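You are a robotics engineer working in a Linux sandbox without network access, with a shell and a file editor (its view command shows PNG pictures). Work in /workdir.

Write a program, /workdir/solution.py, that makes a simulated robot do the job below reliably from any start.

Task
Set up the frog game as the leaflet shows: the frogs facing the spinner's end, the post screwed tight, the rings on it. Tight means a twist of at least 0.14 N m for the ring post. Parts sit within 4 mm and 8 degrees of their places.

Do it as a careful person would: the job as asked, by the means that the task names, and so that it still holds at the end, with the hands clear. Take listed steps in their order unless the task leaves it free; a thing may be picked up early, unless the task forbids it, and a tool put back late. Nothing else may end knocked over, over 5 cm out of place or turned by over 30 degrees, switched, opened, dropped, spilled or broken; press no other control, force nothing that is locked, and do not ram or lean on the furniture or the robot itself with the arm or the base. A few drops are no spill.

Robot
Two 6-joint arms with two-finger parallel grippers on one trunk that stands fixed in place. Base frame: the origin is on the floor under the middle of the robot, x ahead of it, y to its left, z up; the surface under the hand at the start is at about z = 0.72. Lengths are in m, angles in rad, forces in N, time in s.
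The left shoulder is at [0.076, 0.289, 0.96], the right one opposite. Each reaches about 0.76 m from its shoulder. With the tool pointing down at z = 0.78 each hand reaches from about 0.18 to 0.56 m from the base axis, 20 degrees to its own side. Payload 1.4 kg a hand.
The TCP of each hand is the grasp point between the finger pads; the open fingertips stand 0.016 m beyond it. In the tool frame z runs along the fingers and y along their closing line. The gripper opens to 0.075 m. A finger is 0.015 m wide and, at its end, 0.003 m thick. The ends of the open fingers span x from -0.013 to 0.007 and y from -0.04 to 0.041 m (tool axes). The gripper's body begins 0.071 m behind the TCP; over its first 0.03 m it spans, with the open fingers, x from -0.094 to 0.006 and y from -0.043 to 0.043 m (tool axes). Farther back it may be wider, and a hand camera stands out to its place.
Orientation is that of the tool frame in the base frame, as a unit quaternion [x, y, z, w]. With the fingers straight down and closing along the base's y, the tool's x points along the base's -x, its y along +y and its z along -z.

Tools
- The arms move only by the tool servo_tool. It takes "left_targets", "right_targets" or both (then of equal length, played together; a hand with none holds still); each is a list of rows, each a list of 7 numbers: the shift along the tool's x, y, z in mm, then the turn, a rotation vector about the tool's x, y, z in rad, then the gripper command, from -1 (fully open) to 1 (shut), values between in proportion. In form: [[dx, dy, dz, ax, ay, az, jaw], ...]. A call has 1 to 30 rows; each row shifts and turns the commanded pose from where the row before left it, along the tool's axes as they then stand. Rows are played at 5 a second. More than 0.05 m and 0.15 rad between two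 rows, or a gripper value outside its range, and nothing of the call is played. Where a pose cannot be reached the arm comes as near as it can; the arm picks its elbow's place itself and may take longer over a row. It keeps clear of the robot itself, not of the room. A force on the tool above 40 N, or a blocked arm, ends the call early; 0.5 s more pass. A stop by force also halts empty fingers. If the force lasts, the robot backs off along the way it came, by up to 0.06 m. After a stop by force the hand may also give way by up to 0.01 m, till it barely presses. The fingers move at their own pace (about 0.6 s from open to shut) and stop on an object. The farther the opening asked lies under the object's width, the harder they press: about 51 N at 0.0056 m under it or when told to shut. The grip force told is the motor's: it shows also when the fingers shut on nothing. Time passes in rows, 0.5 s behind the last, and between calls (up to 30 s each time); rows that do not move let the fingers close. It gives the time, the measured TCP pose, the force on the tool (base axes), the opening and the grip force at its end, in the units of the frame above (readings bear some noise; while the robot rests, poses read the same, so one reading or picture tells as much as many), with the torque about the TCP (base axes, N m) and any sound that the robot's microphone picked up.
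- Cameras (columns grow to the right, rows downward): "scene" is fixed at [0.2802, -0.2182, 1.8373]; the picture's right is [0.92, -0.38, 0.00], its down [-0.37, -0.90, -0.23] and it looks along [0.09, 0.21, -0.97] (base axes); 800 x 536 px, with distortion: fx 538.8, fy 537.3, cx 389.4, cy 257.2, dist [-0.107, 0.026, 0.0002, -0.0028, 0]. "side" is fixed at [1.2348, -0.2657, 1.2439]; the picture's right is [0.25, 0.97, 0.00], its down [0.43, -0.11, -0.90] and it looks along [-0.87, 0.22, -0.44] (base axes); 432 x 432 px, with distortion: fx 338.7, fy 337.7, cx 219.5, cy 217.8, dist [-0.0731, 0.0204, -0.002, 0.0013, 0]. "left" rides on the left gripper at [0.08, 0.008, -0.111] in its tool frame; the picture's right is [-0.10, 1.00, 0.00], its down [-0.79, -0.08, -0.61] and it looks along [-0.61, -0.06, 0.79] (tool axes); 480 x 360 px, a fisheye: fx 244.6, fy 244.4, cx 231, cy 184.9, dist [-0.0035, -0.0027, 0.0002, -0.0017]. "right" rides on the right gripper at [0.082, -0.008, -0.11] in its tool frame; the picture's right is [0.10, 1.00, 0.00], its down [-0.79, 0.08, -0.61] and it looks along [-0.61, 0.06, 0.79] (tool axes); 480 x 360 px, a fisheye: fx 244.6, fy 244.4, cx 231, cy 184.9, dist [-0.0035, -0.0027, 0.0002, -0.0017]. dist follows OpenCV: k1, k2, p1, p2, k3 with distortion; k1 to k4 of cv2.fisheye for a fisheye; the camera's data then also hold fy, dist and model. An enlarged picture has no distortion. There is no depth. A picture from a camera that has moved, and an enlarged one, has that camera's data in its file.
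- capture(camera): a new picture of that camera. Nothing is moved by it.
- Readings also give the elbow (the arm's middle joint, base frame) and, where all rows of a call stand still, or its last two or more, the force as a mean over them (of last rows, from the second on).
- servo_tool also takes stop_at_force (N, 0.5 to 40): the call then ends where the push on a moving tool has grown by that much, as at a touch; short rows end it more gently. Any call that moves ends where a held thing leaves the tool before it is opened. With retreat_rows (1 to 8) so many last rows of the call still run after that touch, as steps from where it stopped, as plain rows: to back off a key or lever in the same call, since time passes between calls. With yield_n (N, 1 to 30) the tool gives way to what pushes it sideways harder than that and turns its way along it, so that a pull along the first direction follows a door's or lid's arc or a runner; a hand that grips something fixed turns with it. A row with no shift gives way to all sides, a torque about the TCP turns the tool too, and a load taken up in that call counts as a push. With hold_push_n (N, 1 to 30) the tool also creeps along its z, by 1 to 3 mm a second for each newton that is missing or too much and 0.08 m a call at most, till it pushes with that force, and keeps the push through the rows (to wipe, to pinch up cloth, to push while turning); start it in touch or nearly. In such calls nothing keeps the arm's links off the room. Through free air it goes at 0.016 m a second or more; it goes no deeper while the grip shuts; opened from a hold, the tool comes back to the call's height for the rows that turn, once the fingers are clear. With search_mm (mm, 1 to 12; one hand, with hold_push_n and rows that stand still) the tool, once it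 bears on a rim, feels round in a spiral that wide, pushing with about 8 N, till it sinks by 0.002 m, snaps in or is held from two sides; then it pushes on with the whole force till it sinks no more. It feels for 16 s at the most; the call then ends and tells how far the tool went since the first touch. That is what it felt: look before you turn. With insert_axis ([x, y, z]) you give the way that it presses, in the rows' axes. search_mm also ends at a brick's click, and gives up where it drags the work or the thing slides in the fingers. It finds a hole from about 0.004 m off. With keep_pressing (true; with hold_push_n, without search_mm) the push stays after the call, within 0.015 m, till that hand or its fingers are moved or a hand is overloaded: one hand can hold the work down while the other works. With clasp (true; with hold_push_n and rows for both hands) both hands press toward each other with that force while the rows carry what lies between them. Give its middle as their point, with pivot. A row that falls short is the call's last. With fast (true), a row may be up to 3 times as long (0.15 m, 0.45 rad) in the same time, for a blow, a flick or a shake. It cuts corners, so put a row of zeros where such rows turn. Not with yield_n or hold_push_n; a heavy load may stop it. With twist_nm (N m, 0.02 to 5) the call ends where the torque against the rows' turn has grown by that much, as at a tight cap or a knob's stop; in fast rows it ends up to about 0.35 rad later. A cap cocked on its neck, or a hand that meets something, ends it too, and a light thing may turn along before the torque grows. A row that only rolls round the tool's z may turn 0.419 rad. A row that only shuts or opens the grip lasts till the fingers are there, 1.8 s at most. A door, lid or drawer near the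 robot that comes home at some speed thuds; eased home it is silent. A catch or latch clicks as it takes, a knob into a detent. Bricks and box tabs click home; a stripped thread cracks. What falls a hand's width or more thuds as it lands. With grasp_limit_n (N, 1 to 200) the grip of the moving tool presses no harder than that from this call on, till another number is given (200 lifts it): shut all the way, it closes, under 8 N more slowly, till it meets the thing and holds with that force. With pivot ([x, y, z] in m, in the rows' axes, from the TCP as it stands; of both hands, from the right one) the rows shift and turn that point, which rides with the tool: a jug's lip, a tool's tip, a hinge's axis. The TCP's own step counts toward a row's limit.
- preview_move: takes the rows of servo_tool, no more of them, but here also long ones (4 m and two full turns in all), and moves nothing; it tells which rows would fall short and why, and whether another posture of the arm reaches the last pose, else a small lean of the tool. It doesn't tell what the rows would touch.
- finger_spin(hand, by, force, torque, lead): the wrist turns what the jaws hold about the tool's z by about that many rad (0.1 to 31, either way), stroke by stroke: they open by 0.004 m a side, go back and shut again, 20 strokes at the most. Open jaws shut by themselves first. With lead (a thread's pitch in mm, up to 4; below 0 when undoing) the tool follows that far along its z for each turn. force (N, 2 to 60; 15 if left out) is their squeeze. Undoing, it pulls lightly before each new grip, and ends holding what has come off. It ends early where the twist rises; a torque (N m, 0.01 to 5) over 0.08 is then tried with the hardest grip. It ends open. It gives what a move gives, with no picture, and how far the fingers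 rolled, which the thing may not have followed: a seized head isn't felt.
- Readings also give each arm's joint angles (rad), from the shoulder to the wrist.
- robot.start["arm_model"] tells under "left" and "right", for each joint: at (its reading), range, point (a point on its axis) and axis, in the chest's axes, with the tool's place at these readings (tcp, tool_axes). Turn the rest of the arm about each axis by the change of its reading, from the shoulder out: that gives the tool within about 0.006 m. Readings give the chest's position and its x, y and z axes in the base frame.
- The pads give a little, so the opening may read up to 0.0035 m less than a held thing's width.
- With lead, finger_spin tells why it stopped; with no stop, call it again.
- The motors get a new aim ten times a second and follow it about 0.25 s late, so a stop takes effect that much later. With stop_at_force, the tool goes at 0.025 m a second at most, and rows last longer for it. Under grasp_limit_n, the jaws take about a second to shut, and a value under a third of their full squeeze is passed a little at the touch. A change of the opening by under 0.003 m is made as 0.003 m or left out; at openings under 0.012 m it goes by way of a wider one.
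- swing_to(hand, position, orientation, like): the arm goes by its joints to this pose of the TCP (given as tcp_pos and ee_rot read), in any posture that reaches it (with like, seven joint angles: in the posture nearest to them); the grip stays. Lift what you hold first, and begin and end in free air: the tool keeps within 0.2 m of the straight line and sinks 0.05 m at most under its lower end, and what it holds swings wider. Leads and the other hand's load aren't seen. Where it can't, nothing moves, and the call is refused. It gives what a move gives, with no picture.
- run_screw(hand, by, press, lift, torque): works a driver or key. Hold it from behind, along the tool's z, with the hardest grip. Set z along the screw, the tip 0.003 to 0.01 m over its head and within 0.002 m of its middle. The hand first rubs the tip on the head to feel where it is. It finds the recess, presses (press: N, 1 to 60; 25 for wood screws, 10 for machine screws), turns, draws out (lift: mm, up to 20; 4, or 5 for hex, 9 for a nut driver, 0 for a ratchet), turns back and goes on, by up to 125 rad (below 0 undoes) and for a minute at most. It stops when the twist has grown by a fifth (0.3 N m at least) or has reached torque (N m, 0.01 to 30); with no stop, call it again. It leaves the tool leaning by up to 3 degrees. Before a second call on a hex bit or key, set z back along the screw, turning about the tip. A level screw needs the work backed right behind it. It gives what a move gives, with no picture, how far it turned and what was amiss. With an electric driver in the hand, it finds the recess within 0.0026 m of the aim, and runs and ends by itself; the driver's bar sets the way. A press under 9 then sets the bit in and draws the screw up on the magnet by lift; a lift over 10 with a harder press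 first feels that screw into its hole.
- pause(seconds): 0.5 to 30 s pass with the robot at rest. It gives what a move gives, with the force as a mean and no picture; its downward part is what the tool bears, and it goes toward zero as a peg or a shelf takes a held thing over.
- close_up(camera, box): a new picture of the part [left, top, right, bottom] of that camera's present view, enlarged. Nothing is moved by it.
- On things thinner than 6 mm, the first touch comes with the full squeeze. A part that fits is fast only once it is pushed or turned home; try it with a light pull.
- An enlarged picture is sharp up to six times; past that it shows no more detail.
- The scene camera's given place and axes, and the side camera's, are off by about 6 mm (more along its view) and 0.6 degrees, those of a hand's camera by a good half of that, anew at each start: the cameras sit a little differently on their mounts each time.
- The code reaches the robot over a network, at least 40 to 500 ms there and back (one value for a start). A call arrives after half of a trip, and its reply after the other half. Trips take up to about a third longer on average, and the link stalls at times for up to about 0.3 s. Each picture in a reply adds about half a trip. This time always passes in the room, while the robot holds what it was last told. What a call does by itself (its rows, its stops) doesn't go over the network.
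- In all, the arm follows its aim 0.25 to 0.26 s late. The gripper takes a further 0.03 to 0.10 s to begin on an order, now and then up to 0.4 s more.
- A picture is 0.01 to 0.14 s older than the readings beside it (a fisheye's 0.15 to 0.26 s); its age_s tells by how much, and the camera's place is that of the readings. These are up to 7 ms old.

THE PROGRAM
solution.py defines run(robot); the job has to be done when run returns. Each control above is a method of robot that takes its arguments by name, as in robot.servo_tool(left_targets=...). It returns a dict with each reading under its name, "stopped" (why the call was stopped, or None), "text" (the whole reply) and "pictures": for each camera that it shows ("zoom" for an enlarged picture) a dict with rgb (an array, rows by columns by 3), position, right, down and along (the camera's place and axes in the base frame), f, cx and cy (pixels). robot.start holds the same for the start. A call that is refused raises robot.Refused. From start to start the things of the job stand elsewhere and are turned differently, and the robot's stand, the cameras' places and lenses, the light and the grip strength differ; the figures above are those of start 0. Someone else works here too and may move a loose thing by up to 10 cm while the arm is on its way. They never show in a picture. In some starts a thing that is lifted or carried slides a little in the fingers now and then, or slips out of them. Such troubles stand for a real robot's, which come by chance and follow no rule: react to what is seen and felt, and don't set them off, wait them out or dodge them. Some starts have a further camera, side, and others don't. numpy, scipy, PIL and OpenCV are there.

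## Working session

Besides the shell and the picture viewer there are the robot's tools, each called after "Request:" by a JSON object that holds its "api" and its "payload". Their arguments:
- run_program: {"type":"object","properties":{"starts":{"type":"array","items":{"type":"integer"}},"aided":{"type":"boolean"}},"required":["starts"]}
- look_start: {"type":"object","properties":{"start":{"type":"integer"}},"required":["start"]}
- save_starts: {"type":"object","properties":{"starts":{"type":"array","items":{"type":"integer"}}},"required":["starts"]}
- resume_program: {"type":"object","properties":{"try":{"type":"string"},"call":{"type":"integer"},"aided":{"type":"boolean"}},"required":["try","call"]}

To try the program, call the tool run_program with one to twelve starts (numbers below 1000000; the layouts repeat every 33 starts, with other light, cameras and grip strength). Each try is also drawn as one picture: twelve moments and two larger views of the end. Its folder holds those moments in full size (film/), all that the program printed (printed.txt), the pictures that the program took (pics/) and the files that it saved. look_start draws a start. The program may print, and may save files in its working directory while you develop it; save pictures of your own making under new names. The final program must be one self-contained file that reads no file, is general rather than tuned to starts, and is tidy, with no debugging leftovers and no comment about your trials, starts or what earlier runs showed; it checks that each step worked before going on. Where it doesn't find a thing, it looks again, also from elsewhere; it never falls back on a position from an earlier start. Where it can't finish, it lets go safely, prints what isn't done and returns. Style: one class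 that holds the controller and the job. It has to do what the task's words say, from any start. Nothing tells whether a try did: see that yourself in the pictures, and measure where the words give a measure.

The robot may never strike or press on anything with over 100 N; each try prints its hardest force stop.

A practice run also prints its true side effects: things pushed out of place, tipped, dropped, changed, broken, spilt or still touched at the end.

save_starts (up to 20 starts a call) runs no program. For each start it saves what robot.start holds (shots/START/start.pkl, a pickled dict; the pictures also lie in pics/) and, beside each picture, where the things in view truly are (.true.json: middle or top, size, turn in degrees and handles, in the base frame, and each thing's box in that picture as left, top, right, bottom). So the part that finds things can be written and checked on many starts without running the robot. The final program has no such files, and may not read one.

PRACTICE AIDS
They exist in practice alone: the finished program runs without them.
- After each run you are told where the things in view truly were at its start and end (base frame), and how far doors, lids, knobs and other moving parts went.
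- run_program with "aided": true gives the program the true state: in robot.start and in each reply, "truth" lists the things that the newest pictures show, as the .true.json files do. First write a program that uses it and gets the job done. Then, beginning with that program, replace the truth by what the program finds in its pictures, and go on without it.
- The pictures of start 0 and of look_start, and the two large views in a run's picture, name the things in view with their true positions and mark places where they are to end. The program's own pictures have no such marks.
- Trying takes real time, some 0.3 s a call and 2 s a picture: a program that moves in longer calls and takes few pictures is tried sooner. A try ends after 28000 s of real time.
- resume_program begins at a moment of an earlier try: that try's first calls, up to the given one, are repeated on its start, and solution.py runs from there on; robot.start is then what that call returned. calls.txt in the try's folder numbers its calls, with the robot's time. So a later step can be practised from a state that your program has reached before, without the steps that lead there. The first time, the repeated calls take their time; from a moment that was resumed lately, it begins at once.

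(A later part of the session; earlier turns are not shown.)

```bash
cd /workdir && cat src/h_handle.py
```

```text
    # ------------------------------------------------------------ planning

    def rate(self, arm, tools, openings, lift, maps):
        """What it costs to work at each tool pose, coming from lift above it; infinite where the arm cannot."""
        costs = np.full(len(tools), np.inf)
        good = np.flatnonzero(tools[:, 2, 2] < -0.1)
        room = np.minimum(self.joints(arm, tools[good])[1], self.joints(arm, shift(z=lift) @ tools[good])[1])
        good, room = good[room > 0.04], room[room > 0.04]
        for first in range(0, len(good), 500):
            some = good[first:first + 500]
            free = self.clearance(arm, tools[some], maps, openings[some]) > 0
            costs[some] = np.where(free[0], 2.0 * ~free[1] + 0.5 * ~free[2] + 0.2 / room[first:first + 500]
                                   + 2 * (1 + tools[some, 2, 2]), np.inf)
        return costs

    def rate_places(self, arm, kind, places, lift, maps, grips=slice(None), letting_go=False):
        """The cost of each grip (columns) at each place of a part (rows)."""
        openings = kind.widths[grips] + LET_GO if letting_go else kind.openings[grips]
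        tools = (np.asarray(places)[:, None] @ kind.grips[grips]).reshape(-1, 4, 4)
        return self.rate(arm, tools, np.tile(openings, len(places)), lift, maps).reshape(len(places), -1)

    def rate_step(self, step, maps):
        """The cost of a step for each arm, turn of the part and grip."""
        puts = np.full((2, len(step.kind.symmetry), len(step.kind.grips)), np.inf)
        goals = step.base.T @ step.place @ step.kind.symmetry
        for arm, put in zip(self.arms, puts):
            put[:, step.grips] = np.max([self.rate_places(arm, step.kind, goals @ S, step.lift, maps, step.grips, True)
                                         for S in step.sweep], axis=0)
        return puts

    def plan(self, thing, step):
        """The cheapest way to begin taking a thing to its place: straight there, or to a rest for a new grip."""
        kind, maps = thing.kind, self.maps([thing])
        picks = np.array([self.rate_places(arm, kind, [thing.T], HOVER, maps) + kind.costs + 0.3 * arm.parked
                          for arm in self.arms])
        puts = self.rate_step(step, maps)
        side, way, grip = np.unravel_index(np.argmin(picks + puts), puts.shape)
        best = Record(cost=(picks + puts).min(), thing=thing, arm=self.arms[side], grip=grip, turn=kind.symmetry[way], rest=None)
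        if best.cost > 7 and kind.name not in (*BOARDS, 'deck') and np.isfinite(picks).any():
            rests, table = self.rate_rests(thing, maps)
            onward = (table + puts.min(1, keepdims=True)).min((0, 2))
            for _ in range(2 if len(rests) else 0):
                via = table + onward[:, None] + REGRIP
                if (picks + via).min() < best.cost:
                    side, way, grip = np.unravel_index(np.argmin(picks + via), via.shape)
                    best = Record(cost=(picks + via).min(), thing=thing, arm=self.arms[side], grip=grip, rest=rests[way])
                onward = (table + via.min(1, keepdims=True)).min((0, 2))
        return best

    def rate_rests(self, thing, maps):
        """Poses in which a thing could be set down on the table, and their costs for each arm, pose and grip."""
        kind, spots = thing.kind, self.free_spots(thing)
        rests, table = [], []
        for rest in kind.rests:
            tools = rest @ kind.grips
            grips = np.flatnonzero((tools[:, 2, 2] < -0.1) & (self.clearance(
                self.arms[0], shift(z=TABLE) @ tools, height_maps([]), kind.openings)[0] > 0))
            places = np.array([pose(spot) @ S @ shift(*-apply(rest, kind.middle)[:2]) @ rest
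                               for spot in spots for S in turns(Z, 12)]).reshape(-1, 4, 4)
            costs = np.full((2, len(places), len(tools)), np.inf)
            for arm, cost in zip(self.arms, costs if spots else ()):
                cost[:, grips] = self.rate_places(arm, kind, places, HOVER, maps, grips) + kind.costs[grips]
            rests.append(places)
            table.append(costs)
        return np.concatenate(rests), np.concatenate(table, 1)

    def free_spots(self, thing):
        """Up to 10 roomy spots, well apart, on the part of the table where the kit was laid out."""
        taken = (self.maps([thing])[0] > TABLE + MM) | ~self.mat
        room = cv2.distanceTransform((~taken).astype(np.uint8), cv2.DIST_L2, 5) * CELL
        places = (np.indices(MAP_SIZE).transpose(1, 2, 0) + 0.5) * CELL + MAP_LOW
        worth = np.where(room > thing.kind.radius + 0.004, np.minimum(room, 0.07) + 0.1 - 0.1 * places[..., 0], 0)
        spots = []
        while len(spots) < 10 and worth.max() > 0:
            spot = places[np.unravel_index(np.argmax(worth), worth.shape)]
            worth[np.linalg.norm(places - spot, axis=2) < 0.05] = 0
            spots.append((*spot, TABLE))
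        return spots

    def mark_mat(self):
        """Notes the area among the things as they were found: that much is surely table."""
        corners = np.concatenate([apply(thing.T, thing.kind.model.corners)[:, :2] for thing in self.things])
        self.mat = np.zeros(MAP_SIZE, np.uint8)
        cv2.fillConvexPoly(self.mat, cv2.convexHull(((corners - MAP_LOW) / CELL).astype(np.int32)[:, ::-1].copy()), 1)
        self.mat = self.mat > 0

    # ------------------------------------------------------------ taking and setting down

    def reach_over(self, arm, T, lift):
        """A tool pose raised by lift, or by as much of it as the arm can."""
        tools = np.array([shift(z=z) @ T for z in np.linspace(lift, 0, 9)])
        return tools[np.argmax(self.joints(arm, tools)[1] > 0.03)]

    def grasp(self, arm, thing, index):
        """Looks at a thing from over one of its grips and shuts the hand on it; False if it lies otherwise than thought."""
        kind = thing.kind
        grip, width, opening = kind.grips[index], kind.widths[index], kind.openings[index]
        corners = apply(thing.T, kind.model.corners)
        lift = np.clip(corners[:, 2].max() + 0.012 - apply(thing.T @ grip, PAD * MM)[2], 0.03, 0.065)
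        hover = self.reach_over(arm, thing.T @ grip, lift)
        wide = max(opening, 60 * MM)
        wide = wide if self.clearance(arm, hover[None], self.maps(), wide)[1] > 0 else opening
        self.take_over(arm)
        skin = apply(thing.T, kind.skin)
        blind = self.in_sight(skin, (hover @ arm.mount)[:3, 3], [thing]).mean() < 0.4
        if not (blind and self.go_and_see(skin, 0.19, [arm], [thing])):
            self.travel(arm, hover, wide)
        fit = self.locate(arm, self.shoot(arm, around(corners, 0.02)), thing, 0.014)
        if not fit.good:
            raise RuntimeError(f'the {kind.name} is not where it was')
        goal = fit.T @ grip
        moved = gap(thing.T @ grip, goal)
        self.update(thing, fit.T, grip[:3, 3])
        if np.linalg.norm(moved[:3]) > 0.015 or np.linalg.norm(moved[3:]) > 0.15 or not np.isfinite(
                self.rate_places(arm, kind, [thing.T], 0.02, self.maps([thing]), [index])[0, 0]):
            return False
        hover = pose(Z * (hover - goal)[2, 3]) @ goal
        if blind:
            self.travel(arm, hover, opening)
        self.glide(arm, hover, speed=0.5, opening=opening)
        self.glide(arm, goal, speed=0.4)
        self.settle(arm, goal, 1.3 * MM)
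        self.note('at grip', miss=gap(goal, self.tool(arm)) / ([MM] * 3 + [DEG] * 3))
        self.jaws(arm, 0.0)
        self.note('shut', width=arm.width / MM, miss=gap(goal, self.tool(arm)) / ([MM] * 3 + [DEG] * 3))
        if not -4 * MM < arm.width - width < 2 * MM:
            self.jaws(arm, opening)
            self.glide(arm, hover, speed=0.5)
            raise RuntimeError(f'the grip missed the {kind.name}')
        arm.grip = arm.taken = inverse(nudge(grip, gap(goal, self.tool(arm)) * (1, 0, 1, 0, 1, 0)))
        arm.held, arm.idle_bias, arm.held_width, arm.aim = thing, arm.bias, width, arm.q
        return True

    def lift(self, arm):
        arm.held.placed = False
        self.glide(arm, self.reach_over(arm, self.tool(arm), 0.04), speed=0.35)

    def see_held(self, arm, view):
        """Corrects the pose of the held thing in the hand: a little, or much if it has clearly slid along the pads."""
        kind, tool = arm.held.kind, self.tool(arm)
        slopes = np.eye(6)
        slopes[:3, 3:] = np.cross(np.eye(3), apply(inverse(arm.taken), PAD * MM)).T
        slopes = np.kron(np.eye(2), arm.taken[:3, :3]) @ slopes
        screens = [(fingers_shape(round(arm.width / MM * 2) / 2), tool)]
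        T = tool @ arm.taken
        fit, slid = [refine(view, kind.model, T, T, slopes.T @ trust @ slopes, screens, blurs) for trust, blurs in (
            (spread((1.2, 0.4, 1.5), (0.4, 0.5, 0.4)), (4, 2.5, 1.5, 0.8)),
            (spread((4, 0.4, 4), (0.5, 4, 0.5)), (12, 8, 5, 3, 2, 1.3, 0.8)))]
        if slid.support > max(fit.support + 0.035, 0.45):
            fit, arm.taken = slid, inverse(tool) @ slid.T
        self.note('held ' + kind.name, view, kind.model, fit, screens, off=gap(T, fit.T) / ([MM] * 3 + [DEG] * 3), slid=fit is slid)
        if fit.support > 0.45:
            arm.grip = inverse(tool) @ fit.T
        arm.held.T = tool @ arm.grip

    def let_go(self, arm, T):
        """Opens the hand round a thing that now rests at T, and rises clear of it."""
        thing, arm.held, arm.bias = arm.held, None, arm.idle_bias
        thing.T = T
        self.relax(arm, min(arm.held_width + LET_GO, OPEN))
        lift = apply(T, thing.kind.model.corners)[:, 2].max() + 0.015 - apply(self.tool(arm), PAD * MM)[2]
        arm.aim = arm.q
        self.glide(arm, self.reach_over(arm, self.tool(arm), np.clip(lift, 0.03, 0.07)), speed=0.4)

    def set_down(self, arm, T):
        """Stands the held thing on the table at T."""
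        kind = arm.held.kind
        self.travel(arm, shift(z=0.02) @ T @ inverse(arm.grip))
        self.see_held(arm, self.shoot(arm, around(apply(self.tool(arm) @ arm.grip, kind.model.corners), 0.015)))
        self.glide(arm, shift(z=0.006) @ T @ inverse(arm.grip), speed=0.3)
        self.press(arm, (T, np.zeros(6), 2), (T, wrench(-1.5 * T[2, :3], kind.middle), 2))
        self.let_go(arm, resting(kind, self.tool(arm) @ arm.grip))

    # ------------------------------------------------------------ putting parts in

    def aim_at(self, arm, step, over):
        """Looks at the held part and at its place, and brings it to over(place); gives the place as this arm sees it."""
        kind = arm.held.kind
        goal = step.base.T @ step.place
        for _ in range(3):
            held = apply(self.tool(arm) @ arm.grip, kind.model.corners)
            view = self.shoot(arm, np.r_[held, around(apply(goal, kind.model.corners), max(0.03, 0.1 - kind.radius))])
            self.see_held(arm, view)
            fit = self.locate(arm, view, step.base, 0.015)
            if not fit.good:
                raise RuntimeError(f'the place of the {kind.name} is not seen')
            self.update(step.base, fit.T, step.place[:3, 3])
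            goal = fit.T @ step.place
            tool = over(goal) @ inverse(arm.grip)
            way = np.linalg.norm((tool - self.tool(arm))[:2, 3])
            self.glide(arm, tool, speed=0.4)
            if way < 5 * MM:
                break
        self.settle(arm, tool, 1.5 * MM)
        return goal

    def jiggle(self, arm, T, down, stir):
        """Bears lightly on the held part at T and stirs it ever harder, so that it finds its seat."""
        sizes, angles = np.r_[np.linspace(0.3, 1, 26), 0.5, 0], np.arange(28) * np.pi / 4
        self.press(arm, *[(T, wrench(np.r_[size * np.multiply(stir, (np.cos(angle), np.sin(angle))), -down]), 1)
                          for size, angle in zip(sizes, angles)])

    def insert(self, arm, step, attempt):
        """Puts the held part into its socket: it lands on one corner, slides till that is caught, and comes upright."""
        kind = arm.held.kind
        depth, half, lean, skew = ENTRIES[kind.name]
        depth, half = depth * MM, np.array(half) * MM

        def entering(place, sides, height, short=0.0, shares=(1, 1, 1)):
            corner, angles = np.r_[sides * half, 0], np.r_[sides * lean, sides.prod() * skew] * shares * DEG
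            tilt = spin(Z * angles[2]) @ spin(Y * angles[0]) @ spin(-X * angles[1])
            return place @ pose(corner + np.r_[-short * sides * SHORT, height]) @ tilt @ pose(-corner)

        goal = step.base.T @ step.place
        ways = np.array(list(itertools.product((1, -1), repeat=2)))
        tools = np.array([entering(goal, sides, depth, 1) @ inverse(arm.grip) for sides in ways])
        costs = self.rate(arm, tools, np.full(4, arm.width), 0.01, self.maps())
        for k, sides in enumerate(ways):
            give = self.give(arm, tools[k], apply(goal, np.r_[sides * half, 0])) @ goal[:3, :2] @ (sides * (1, 0.5))
            costs[k] += 3 * unit(give)[2]
        sides = ways[np.argsort(costs)[attempt % max(1, np.isfinite(costs).sum())]]
        self.travel(arm, entering(goal, sides, depth + 0.012, 1) @ inverse(arm.grip))
        goal = self.aim_at(arm, step, lambda place: entering(place, sides, depth + 0.003, 1))
        low, high, edge = np.r_[sides * half, 0], np.r_[sides * half * (-1, 1), 0], np.r_[sides * half * (0, 1), 0]
        along, across, rim = sides[0] * X, sides[1] * Y, depth - 4.5 * MM

        def height(point):
            return apply(inverse(goal) @ self.tool(arm) @ arm.grip, point)[2]

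        def tell(tag):
            T = inverse(goal) @ self.tool(arm) @ arm.grip
            self.note(f'{tag:8}', low=(apply(T, low) - low) / MM * np.r_[sides, 1], high=(apply(T, high) - high) / MM * np.r_[sides, 1],
                      rot=turn_of(T) / DEG, sides=sides)
        tell('over')
        self.press(arm, (entering(goal, sides, rim, 1), np.zeros(6), 4))
        tell('landed')
        self.press(arm, (entering(goal, sides, rim, -0.3), wrench(0.8 * along + 0.4 * across - 1.6 * Z, low), 4),
                   (entering(goal, sides, rim, -0.5), wrench(3 * along + 0.8 * across - 1.8 * Z, low), 4))
        tell('corner')
        self.press(arm, (entering(goal, sides, rim, -0.5, (0, 1, 1)), wrench(2.5 * along + 0.6 * across, low) + wrench(-2.8 * Z, edge), 5))
        tell('level')
        self.press(arm, (entering(goal, sides, rim, 0, (0, 1, 0)), wrench(0.5 * along + 2 * across - 2.5 * Z, edge), 5))
        tell('edge')
        self.press(arm, (entering(goal, sides, rim, 0, 0), wrench(0.3 * along + across - 2.5 * Z, edge), 6))
        tell('upright')
        if max(height(low), height(high)) < depth - 3.5 * MM:
            self.press(arm, (goal, wrench(-2.5 * Z), int(depth / 0.006) + 1))
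            tell('home')
            if max(height(low), height(high)) < 0.4 * depth:
                return True
        self.relax(arm)
        self.glide(arm, shift(z=depth + 0.01) @ goal @ inverse(arm.grip), speed=0.3)
        return False

    def lower(self, arm, step, attempt):
        """Lowers the held part straight onto its pegs, stud or forks, and stirs it till it sinks."""
        kind = arm.held.kind
        mouth, force, stir = LOWERINGS[kind.name]
        mouth, stir = mouth * MM, np.array(stir) * (1 + 0.15 * attempt)
        goal = step.base.T @ step.place
        self.travel(arm, shift(z=mouth + 0.012) @ goal @ inverse(arm.grip))
        goal = self.aim_at(arm, step, lambda place: shift(z=mouth + 0.004) @ place)

        def height():
            return apply(inverse(goal) @ self.tool(arm) @ arm.grip, kind.middle)[2] - kind.middle[2]

        def tell(tag):
            self.note(f'{tag:8}', off=gap(goal, self.tool(arm) @ arm.grip) / ([MM] * 3 + [DEG] * 3))
        tell('over')
        self.press(arm, (goal @ shift(z=mouth - 0.005), np.zeros(6), 4), (goal @ shift(z=mouth / 3), wrench(-force / 2 * Z), 3))
        tell('landed')
        if height() > 0.55 * mouth:
            self.jiggle(arm, goal @ shift(z=0.7 * mouth), force, stir)
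            tell('jiggled')
        self.press(arm, (goal, wrench(-1.5 * force * Z), 3))
        tell('home')
        home = height() < 0.5 * mouth
        if not home:
            self.relax(arm)
            self.glide(arm, shift(z=mouth + 0.01) @ goal @ inverse(arm.grip), speed=0.3)
        return home

    # ------------------------------------------------------------ screwing

    def run_down(self, arm):
        """Turns the held post clockwise by its shaft, stroke by stroke, till it sits and the fingers slip."""
        seat = upright(self.tool(arm) @ arm.grip)
        angles, opening, rest = np.arange(-22, 23) * 0.1, arm.held_width + LET_GO, np.zeros(6)
        tools = np.array([seat @ spin(-Z * angle) @ inverse(arm.grip) for angle in angles])
        costs = self.rate(arm, tools, np.full(len(tools), opening), 0.005, self.maps())
        stops = np.r_[angles[0], angles[(costs > max(2, costs[22] + 1)) | np.isinf(costs)], angles[-1]]
        last = max(stops[stops > 0].min() - 0.1, 0.5)
        first = max(stops[stops < 0].max() + 0.1, last - 2.4)
        angle, total, slips = 0.0, 0.0, 0
        while True:
            self.press(arm, (seat @ spin(-Z * angle), wrench(-2 * Z), 2),
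                       (seat @ spin(-Z * last), rest, int((last - angle) / 0.14) + 1))
            total, slips, angle = total + last - angle, slips + (arm.twist > SNUG), first
            self.note('stroke', total=total, M=arm.twist, first=first, last=last)
            if slips > 1 or total > 28:
                return
            self.jaws(arm, opening)
            self.press(arm, *[(seat @ spin(-Z * first), rest, rows) for rows in (int((last - first) / 0.14) + 1, 1)])
            self.learn(arm)
            self.jaws(arm, 0.0)

    def grasp_post(self, post, grips, sweep):
        """Takes the post on its stud by one of these grips, with room to turn by sweep; gives the arm, if one can."""
        for _ in range(4):
            places, maps = [post.T @ spin(-Z * angle) for angle in np.linspace(0, sweep, 3)], self.maps([post])
            costs = np.array([self.rate_places(arm, post.kind, places, HOVER, maps, grips).max(0) + arm.parked
                              for arm in self.arms])
            side, index = np.unravel_index(np.argmin(costs), costs.shape)
            if np.isfinite(costs.min()) and self.grasp(self.arms[side], post, grips[index]):
                return self.arms[side]

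    def find_turn(self, arm, post):
        """Sees how the foot of the post is turned."""
        view = self.shoot(arm, around(apply(post.T, post.kind.model.corners), 0.01))
        fit = hunt(view, post.kind.model, turned(post.T, range(0, 60, 10)), 0.008, spread(2, (0.5, 0.5, 10)),
                   self.screens(arm, [post]), 10)
        self.note('turn', view, post.kind.model, fit, yaw=np.degrees(heading(fit.T)) % 60)
        post.T = pose(post.T[:3, 3], upright(fit.T)[:3, :3])

    def tighten(self, arm):
        """Turns the post, held by its foot, in small steps up to the twist TIGHT; gives the most twist felt."""
        seat, most = self.tool(arm) @ arm.grip, 0.0
        for angle in np.arange(1, 11) * 0.04:
            self.press(arm, (seat @ spin(-Z * angle), np.zeros(6), 1))
            most = max(most, arm.twist)
            self.note('tighten', angle=angle, M=arm.twist, w=arm.width / MM)
            if most > TIGHT:
                break
        return most

    def screw_on(self, arm, step):
        """Screws the post, which the hand holds on its stud, down and tight."""
        post = arm.held
        feet = np.flatnonzero((post.kind.widths > 0.02) & (post.kind.widths < 0.03))
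        for _ in range(3):
            self.run_down(arm)
            twist = arm.twist
            self.let_go(arm, step.base.T @ step.place)
            self.find_turn(arm, post)
            arm = self.grasp_post(post, feet, 0.25)
            if arm:
                twist = self.tighten(arm)
                self.let_go(arm, post.T)
            if twist > 0.19:
                return
            arm = self.grasp_post(post, step.grips, STROKE)
            if not arm:
                break
        raise RuntimeError('the post did not get tight')

    def lower_ring(self, arm, step):
        """Takes the held ring, which is on the post, as far down as there is room for the hand."""
        goal = step.base.T @ step.place
        heights = np.arange(0, (step.seat - step.place)[2, 3], -2 * MM)
        tools = np.array([shift(z=z) @ goal @ inverse(arm.grip) for z in heights])
        costs = self.rate(arm, tools, np.full(len(tools), arm.held_width + LET_GO), 0.0, self.maps())
        lowest = max(np.argmax(np.r_[costs, np.inf] > costs[0] + 1.5) - 1, 0)
        self.note('ring', down=heights[lowest] / MM, left=(heights[lowest] - heights[-1]) / MM)
        self.press(arm, (shift(z=heights[lowest]) @ goal, np.zeros(6), 2 + lowest // 3))

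    def inspect(self, arm, thing, step):
        """Looks whether a part that was put in sits at its place."""
        kind, base = thing.kind, step.base
        corners = apply(thing.T, kind.model.corners)
        view = self.shoot(arm, np.r_[corners, around(apply(thing.T, (0, 0, 0)), 0.06)])
        fit = self.locate(arm, view, base, 0.015)
        seat = fit.T @ step.seat
        screens = self.screens(arm, [thing])
        guesses = [seat @ S for S in (turns(X, 24)[:6] if kind.name == 'spinner' else [np.eye(4)])]
        for name, trust, blurs in (('tight', spread(0.5, (0.5, 0.5, 0.5)), (2.5, 1.4, 0.8)), ('free', spread(4, 5), (10, 6, 4, 2.5, 1.4, 0.8))):
            fit = max((refine(view, kind.model, T, T, trust, screens, blurs) for T in guesses), key=lambda f: f.support)
            self.note('inspect ' + name, view, kind.model, fit, screens, off=gap(seat, fit.T) / ([MM] * 3 + [DEG] * 3))
```

```bash
cd /workdir && cat src/e_kinds.py src/f_control.py
```

```text
# ---------------------------------------------------------------- kinds of parts: symmetry, rests and grips

def turns(axis, count):
    return [spin(axis * 2 * np.pi * k / count) for k in range(count)]


def grips(place, closing, width, tilts, down=-Z, floor=None, cost=0.0, spare=16, depth=PAD[2]):
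    """Tool poses that pinch a part at place (mm), tilted about the closing line by degrees toward the camera.

    With floor, the lowest corner of the fingertips is put at that height. spare is the extra opening.
    """
    found = []
    for y, tilt in itertools.product((closing, -closing), tilts):
        axes = np.array([np.cross(y, down), y, down]).T @ turn(-Y * tilt * DEG)
        at = np.asarray(place, float) - axes[:, 2] * depth
        if floor is not None:
            at[2] = floor - (TIP_CORNERS @ axes[2]).min()
        found.append((pose(at * MM, axes), width * MM, min(width + spare, 75) * MM, cost))
    return found


def inside(model, points):
    depth = np.maximum.reduceat(points @ model.planes[:, :3].T + model.planes[:, 3], model.starts, axis=1)
    return depth.min(1) < -0.8 * MM


def make_kind(name, model, stuff, holds=(), symmetry=(np.eye(4),), rests=None, known=0.6, **more):
    """A kind of part. Grips in which the hand would run into the part itself are left out."""
    hands = [hand_points(hand) for hand in HANDS]
    holds = [hold for hold in holds if not any(
        inside(model, apply(hold[0], hand.points + hand.opening * hold[1])).any() for hand in hands)]
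    columns = [np.array(column) for column in zip(*holds)] or [None] * 4
    middle = (model.low + model.high) / 2
    rests = rests or [shift(z=-model.low[2])]
    skin = np.r_[model.corners, model.rows[:, :3]]
    skin = skin[np.unique(np.round(skin / (np.ptp(skin, axis=0).max() / 14)), axis=0, return_index=True)[1]]
    return Record(name=name, model=model, stuff=stuff, symmetry=np.array(symmetry), rests=rests, middle=middle, skin=skin,
                  known=known,
                  radius=np.linalg.norm((model.corners - middle)[:, :2], axis=1).max(),
                  grips=columns[0], widths=columns[1], openings=columns[2], costs=columns[3], **more)


def alike(kind, A, B):
    """Whether a part is turned the same way at two poses, but for its symmetry."""
    return np.einsum('kij,ij->k', (A @ kind.symmetry)[:, :3, :3], B[:3, :3]).max() > 2.99


def resting(kind, T, floor=TABLE, view=None):
    """The pose near T in which a part rests on a level floor; with a view, on the same line of sight."""
    ups = np.array([rest[2, :3] for rest in kind.rests])
    downs = (T @ kind.symmetry)[:, 2, :3]
    k, r = np.unravel_index(np.argmax(downs @ ups.T), (len(downs), len(ups)))
    level = spin(Z * heading(T @ kind.symmetry[k] @ inverse(kind.rests[r]))) @ kind.rests[r] @ inverse(kind.symmetry[k])
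    middle = apply(level, kind.middle)
    place = np.r_[apply(T, kind.middle)[:2], floor + middle[2]]
    return pose((on_level(view, apply(T, kind.middle), place[2]) if view else place) - middle) @ level


def make_kinds():
    tilts = range(-30, 81, 8)
    tops = {'divider': [(x, 34) for x in range(-75, 76, 25)],
            'side board': [(-52, 30), (-30, 38), (-5, 47), (20, 57), (45, 63)],
            'back board': [(s * x, z) for s in (1, -1) for x, z in ((10, 102), (40, 97), (62, 88), (73, 72))]}
    kinds = [make_kind(name, shape(board_pieces(name)), BOARDS[name][1],
                       [g for x, z in places for g in grips((x, 0, z), Y, 6, tilts, cost=(x / 90) ** 2)],
                       turns(Z, 1 if name == 'side board' else 2)) for name, places in tops.items()]
    for name, width, depth in (('large frog', 44, 50), ('small frog', 30, 34)):
        kinds.append(make_kind(name, frog_shape(width, depth), 'brass',
                               grips((0, 0, 0), X, width, tilts, floor=6.8)
                               + grips((0, 0, 0), Y, depth, tilts, floor=6.8, cost=0.2)))
    kinds += [
        make_kind('leg', shape(leg_pieces()), 'wood',
                  grips((0, 0, 56), X, 18, tilts) + grips((0, 0, 56), Y, 18, tilts), turns(Z, 4)),
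        make_kind('spinner', spinner_shape(), 'steel', grips((0, 0, 0), X, 54, range(0, 360, 10), spare=14),
                  [a @ b for a in turns(X, 4) for b in turns(Z, 2)], known=0.5),
        make_kind('ring', ring_shape(), 'brass',
                  [g for S in turns(Z, 24)[:12] for g in grips((0, 0, 0), S[:3, 0], 29, range(-24, 50, 8), floor=0.8)],
                  turns(Z, 24)),
        make_kind('post', post_shape(), 'steel',
                  [g for S in turns(Z, 24)[:12] for z in (26, 48)
                   for g in grips((0, 0, z), S[:3, 0], 12, range(-140, 141, 10), spare=16, depth=12.5)]
                  + [g for S in turns(Z, 24) for g in grips((0, 0, 31.5), Z, 63, [0], S[:3, 0], cost=2.5, depth=12.5)]
                  + [g for S in turns(Z, 6)[:3] for g in grips((0, 0, 0), S[:3, 0], 24, (-26, -19, -12, -4, 32, 38, 44),
                                                              floor=5, cost=3, spare=10)],
                  turns(Z, 6), [at(0, 0, 13.6) @ spin(Y * 97.5 * DEG), np.eye(4)]),
        make_kind('deck', deck_shape(), 'green', grips((0, -48, 11), X, 45, tilts)),
        make_kind('tray', tray_shape(), 'wood'),
        make_kind('rack', shape(rack_pieces()), 'pale'),
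        make_kind('full rack', shape(rack_pieces() + [p for name, y in RACKED for p in board_pieces(name, y, 6)]), 'pale'),
        make_kind('leg rack', shape(leg_rack_pieces()), 'pale', symmetry=turns(Z, 2)),
        make_kind('full leg rack', shape(leg_rack_pieces() + [p for x in LEG_SLOTS for p in leg_pieces(x, 5)]), 'pale')]
    return {kind.name: kind for kind in kinds}


def at(x, y, z, yaw=0):
    return pose(np.array([x, y, z]) * MM, turn(Z * yaw * DEG))


# The leaflet's steps: the part, what it goes on, and its place there.
STEPS = ([('divider', 'tray', at(x, 0, 8, 90)) for x in (-32, 32)]
         + [('leg', 'tray', at(x, y, 8)) for x, y in CORNERS]
         + [('post', 'tray', at(*STUD)), ('deck', 'tray', at(0, 0, 91)), ('large frog', 'deck', at(0, 36, 0))]
         + [('small frog', 'deck', at(x, 40, 0)) for x in (-60, 60)]
         + [('spinner', 'deck', at(0, -48, 18.4)), ('back board', 'deck', at(0, 85, 0))]
         + [('side board', 'deck', at(x, 0, 0, 90)) for x in (-103, 103)]
         + [('ring', 'tray', at(*STUD + Z * (13.4 + 9 * k))) for k in range(4)])

STROKE, REGRIP = 1.0, 2.5
SNUG, TIGHT = 0.125, 0.25
HOVER, LET_GO, SHORT = 35 * MM, 10 * MM, np.array([3.5, 2.5]) * MM

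# How a part enters its socket: the depth and half of its foot in mm, its lean along x and y and its skew in degrees.
ENTRIES = {'divider': (28, (91, 3), (1.6, 20), 0.7), 'back board': (20, (85, 3), (1.8, 20), 0.7),
           'side board': (12, (65, 3), (2.2, 20), 0.9), 'leg': (28, (9, 9), (9, 8), 0),
           'large frog': (6, (22, 25), (4, 3), 0), 'small frog': (6, (15, 17), (6, 4), 0)}

# How a part is lowered: the height in mm at which it meets its mate, the push in N, and the stir along x and y.
LOWERINGS = {'post': (11, 1.3, (1.3, 1.3)), 'deck': (15, 1.6, (1.6, 1.6)), 'spinner': (21, 0.7, (0.9, 0.4)),
             'ring': (16, 0.7, (0.7, 0.7))}


# ---------------------------------------------------------------- heights over the table

CELL = 2 * MM
MAP_LOW, MAP_SIZE = np.array([0.0, -0.8]), np.array([500, 800])
BERTHS = (2 * MM, 5 * MM, 11 * MM)


def relief(model, T):
    """The top of a model at T: the first map cell under it and the heights from there on."""
    corners = apply(T, model.corners)
    first = np.clip(((corners[:, :2].min(0) - MAP_LOW) / CELL).astype(int) - 1, 0, MAP_SIZE - 1)
    last = np.clip(((corners[:, :2].max(0) - MAP_LOW) / CELL).astype(int) + 2, first + 1, MAP_SIZE)
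    grid = np.stack(np.meshgrid(*map(np.arange, first, last), indexing='ij'), -1)
    back = inverse(T)
    feet = apply(back, np.c_[(grid.reshape(-1, 2) + 0.5) * CELL + MAP_LOW, np.zeros(grid.size // 2)])
    up = back[:3, 2]
    rate = model.planes[:, :3] @ up + 1e-9
    cut = -(feet @ model.planes[:, :3].T + model.planes[:, 3] - 0.3 * MM) / rate
    enter = np.maximum.reduceat(np.where(rate < 0, cut, 0), model.starts, axis=1)
    leave = np.minimum.reduceat(np.where(rate > 0, cut, 2), model.starts, axis=1)
    top = np.where(enter < leave, leave, 0).max(1)
    for middle, axes, _ in model.eggs:
        p, d = np.linalg.solve(axes, (feet - middle).T).T, np.linalg.solve(axes, up)
        root = (p @ d) ** 2 - (d @ d) * (np.sum(p * p, 1) - 1)
        top = np.maximum(top, np.where(root > 0, (np.sqrt(np.abs(root)) - p @ d) / (d @ d), 0))
    return first, top.reshape(grid.shape[:2]).astype(np.float32)


def height_maps(reliefs):
    """Heights of all things, widened by each of the BERTHS."""
    heights = np.full(MAP_SIZE, TABLE, np.float32)
    for (i, j), top in reliefs:
        part = heights[i:i + top.shape[0], j:j + top.shape[1]]
        np.maximum(part, top, out=part)
    sizes = [2 * int(round(berth / CELL + 0.01)) + 1 for berth in BERTHS]
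    return [cv2.dilate(heights, cv2.getStructuringElement(cv2.MORPH_ELLIPSE, (n, n))) for n in sizes]


def headroom(maps, points):
    """How far points lie over each of the height maps."""
    cells = np.clip(((points[..., :2] - MAP_LOW) / CELL).astype(int), 0, MAP_SIZE - 1)
    index = cells[..., 0] * MAP_SIZE[1] + cells[..., 1]
    return np.array([points[..., 2] - heights.ravel()[index] for heights in maps])


class FrogGame:
    """The controller and the job."""

    def __init__(self, robot):
        self.robot = robot
        self.kinds = make_kinds()
        self.lenses = robot.start['pictures']
        self.scene = camera_told(self.lenses['scene'])
        self.arms = [self.make_arm(hand) for hand in HANDS]
        self.things = []
        self.plate = relief(trunk_shape(), np.eye(4))
        self.read(robot.start)
        for arm in self.arms:
            self.resync(arm)

    # ------------------------------------------------------------ the arms

    def make_arm(self, hand):
        told = pose_read(self.robot.start, hand)
        return Record(hand=hand, offsets=np.zeros(6), base=np.eye(4), bias=np.zeros(6), opening=OPEN, held=None,
                      slack=np.zeros(6), load=np.zeros(6),
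                      mount=inverse(told) @ camera_told(self.lenses[hand]), mount_support=0.0,
                      body=hand_points(hand), parked=False)

    def read(self, reply):
        self.reply = reply
        for arm in self.arms:
            if arm.hand + '_tcp_pos' in reply:
                arm.q = ((joints_read(reply, arm.hand) + arm_joints(arm.hand, pose_read(reply, arm.hand))[0]) / 2
                         - BACKLASH * np.clip((arm.slack + arm.load) / PLAY, -1, 1))
                arm.width, arm.twist = reply[arm.hand + '_gripper_width'], reply[arm.hand + '_moment'][2]
        return reply

    def resync(self, arm):
        """Takes the arm's command to stand where the arm is."""
        arm.aim, arm.slack, arm.load, arm.push = arm.q, np.zeros(6), np.zeros(6), np.zeros(6)
        arm.command = arm_chain(arm.hand, arm.q + arm.bias)[0]

    def tool(self, arm, q=None):
        """The true pose of the tool, as far as the arm is calibrated."""
        return arm.base @ arm_chain(arm.hand, (arm.q if q is None else q) + arm.offsets)[0]

    def joints(self, arm, T):
        return arm_joints(arm.hand, inverse(arm.base) @ T, arm.offsets)

    def rows(self, arm, aims, loads, openings):
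        """Rows that take the joints through aims, leading by their friction and by the loads they are to bear."""
        rows = []
        for q, load, opening in zip(aims, loads, openings):
            arm.slack = np.clip(arm.slack + 10 * (q + load - arm.aim - arm.load), -PLAY, PLAY)
            command = arm_chain(arm.hand, q + arm.bias + arm.slack + load)[0]
            start, count = arm.command, max(1, int(np.ceil(row_length(arm.command, command) / 1.1)))
            for k in range(count):
                step = gap(arm.command, blend(start, command, (k + 1) / count))
                arm.command = nudge(arm.command, step)
                rows.append([float(v) for v in (*step[:3] / MM, *step[3:], np.clip(1 - 2 * opening / OPEN, -1, 1))])
            arm.aim, arm.load, arm.opening = q, load, opening
        return rows

    def play(self, arm, aims, loads=None, openings=None):
        loads = np.zeros((len(aims), 6)) if loads is None else loads
        openings = np.broadcast_to(arm.opening if openings is None else openings, len(aims))
        self.send(arm, self.rows(arm, aims, loads, openings))

    def send(self, arm, rows):
        arm.parked = False
        for first in range(0, len(rows), 30):
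            reply = self.read(self.robot.servo_tool(**{arm.hand + '_targets': rows[first:first + 30]}))
            if reply['stopped'] or 'out of reach' in reply['text']:
                self.resync(arm)
                raise RuntimeError(f"the {arm.hand} arm was stopped: {reply['stopped'] or 'out of reach'}")

    def learn(self, arm):
        """After a move through free air: puts what the joints missed down to their load."""
        miss = arm.aim - arm.q
        change = np.clip(miss - 0.7 * np.clip(miss, -0.005, 0.005), -0.06, 0.06)
        arm.bias = arm.bias + change
        arm.slack = np.clip(arm.slack + miss - change, -PLAY, PLAY)
        arm.aim = arm.q

    def follow(self, arm, path, speed=1.0, opening=None, free=True):
        """Moves along a path of joint angles from the present aim on; speed is in longest rows, for all or each."""
        path = np.array([arm.aim, *path])
        tools = [arm_chain(arm.hand, q)[0] for q in path]
        way = np.cumsum(np.r_[0, np.array([row_length(a, b) + 1e-9 for a, b in zip(tools, tools[1:])]) / speed])
        ends = paced(way[-1])
        self.play(arm, np.array([np.interp(ends, way, column) for column in path.T]).T, openings=opening)
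        if free:
            self.learn(arm)

    def line(self, arm, *goals):
        """The joint path along straight lines through tool poses."""
        tools, start = [], self.tool(arm, arm.aim)
        for goal in goals:
            count = int(3 * row_length(start, goal)) + 1
            tools += [pose(start[:3, 3] + (goal - start)[:3, 3] * share, blend(start, goal, share)[:3, :3])
                      for share in np.arange(1, count + 1) / count]
            start = goal
        path, room = self.joints(arm, np.array(tools))
        if room.min() < -0.04:
            raise RuntimeError(f'the {arm.hand} arm cannot reach along its way')
        return path

    def glide(self, arm, *goals, **how):
        self.follow(arm, self.line(arm, *goals), **how)

    def settle(self, arm, goal, within):
        """Brings the tool to a pose in free air, to within so many metres."""
        for _ in range(4):
            miss = gap(self.tool(arm), goal)
            if np.linalg.norm(miss[:3]) + 0.04 * np.linalg.norm(miss[3:]) < within:
                return
            self.glide(arm, goal, speed=0.5)

    def jaws(self, arm, opening):
        arm.opening = opening
        self.send(arm, [[0.0] * 6 + [float(1 - 2 * opening / OPEN)]])

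    def press(self, arm, *stages):
        """Takes the held part through stages: a pose, the wrench that it is to exert there, and a count of rows."""
        aims, loads = [], []
        start, back = self.tool(arm, arm.aim) @ arm.grip, inverse(arm.grip)
        for goal, push, count in stages:
            push = np.kron(np.eye(2), goal[:3, :3]) @ push
            for share in np.arange(1, count + 1) / count:
                T = blend(start, goal, share)
                aims.append(self.joints(arm, T @ back)[0])
                slopes = arm_slopes(arm.hand, aims[-1] + arm.offsets, apply(inverse(arm.base), T[:3, 3]))
                loads.append(slopes.T @ (arm.push + share * (push - arm.push)) / STIFFNESS)
            start, arm.push = goal, push
        self.play(arm, aims, loads)

    def give(self, arm, tool, point):
        """How far a point that rides on the tool yields for each newton (base axes)."""
        slopes = arm_slopes(arm.hand, self.joints(arm, tool)[0] + arm.offsets, apply(inverse(arm.base), point))[:3]
        return slopes / STIFFNESS @ slopes.T

    def relax(self, arm, opening=None):
        """Takes all push off the arm where it stands, and then sets its jaws."""
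        arm.aim, arm.slack, arm.load, arm.push = arm.q, np.zeros(6), np.zeros(6), np.zeros(6)
        self.play(arm, [arm.q] * 2, openings=[arm.opening, arm.opening if opening is None else opening])

    def maps(self, without=()):
        """Height maps of all that stands on the table, and of the robot's own shoulder plate."""
        reliefs = [self.plate]
        for thing in self.things:
            if not any(thing is other for other in (*without, *[arm.held for arm in self.arms])):
                if thing.relief is None or np.abs(gap(thing.relief[0], thing.T)).max() > 0.001:
                    thing.relief = thing.T, relief(thing.kind.model, thing.T)
                reliefs.append(thing.relief[1])
        return height_maps(reliefs)

    def clearance(self, arm, tools, maps, openings=None, load=None):
        """The least room under the hand at each tool pose, for each berth; load are more points that ride along."""
        openings = np.broadcast_to(arm.opening if openings is None else openings, len(tools))
        points, margin = arm.body.points + arm.body.opening * openings[:, None, None], arm.body.margin
        if load is not None:
            points = np.concatenate([points, np.broadcast_to(load, (len(tools), *load.shape))], 1)
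            margin = np.r_[margin, np.zeros(len(load))]
        return (headroom(maps, points @ tools[:, :3, :3].transpose(0, 2, 1) + tools[:, None, :3, 3]) - margin).min(-1)

    def travel(self, arm, goal, opening=None):
        """Takes the tool to a far pose: up out of the things, over them by the joints, and down."""
        maps = self.maps()
        load = apply(arm.grip, arm.held.kind.skin) if arm.held else None
        widest = max(arm.opening, opening or 0)

        def room_along(path):
            return self.clearance(arm, np.array([self.tool(arm, q) for q in path]), maps, widest, load)[2]

        def ascent(T):
            path, room = self.joints(arm, np.array([shift(z=z) @ T for z in np.arange(0, 0.2, 0.008)]))
            done = (room_along(path) > 0.015) | (np.r_[room[1:], -1] < min(room[0], 0.03))
            return path[:np.argmax(done) + 1]

        def raised(q, angle):
            return np.clip(q + angle * np.array([0, -1, 0, 1, 0, 0]), np.minimum(JOINT_LOW, q), np.maximum(JOINT_HIGH, q))

        up, down = ascent(self.tool(arm, arm.aim)), ascent(goal)[::-1]
        count = int(np.abs(down[0] - up[-1]).max() / 0.04) + 2
        best = None
        for a, b in sorted(itertools.product((0, 0.06, 0.14, 0.28, 0.5), repeat=2), key=sum):
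            over = np.linspace(raised(up[-1], a), raised(down[0], b), count)
            room = room_along(over)
            wanted = np.minimum(0.012 + 0.012 * np.minimum(np.arange(count), np.arange(count)[::-1]), 0.03)
            if best is None or (room - wanted).min() > best[0]:
                best = (room - wanted).min(), over
            if best[0] >= 0:
                break
        over = best[1]
        path = np.concatenate([up, np.linspace(up[-1], over[0], 4), over, np.linspace(over[-1], down[0], 4), down])
        self.follow(arm, path, np.interp(room_along(path), (0.005, 0.03), (0.4, 1.0)), opening)

    def park(self, arm):
        if not arm.parked:
            side = SIDE[arm.hand]
            self.travel(arm, pose((0.15, 0.53 * side, 1.02), turn(Z * side * 1.2) @ turn(-Y * 0.3) @ DOWN))
            arm.parked = True

    def take_over(self, arm):
        """Makes way for an arm."""
        for other in self.arms:
            if other is not arm:
                self.park(other)
```

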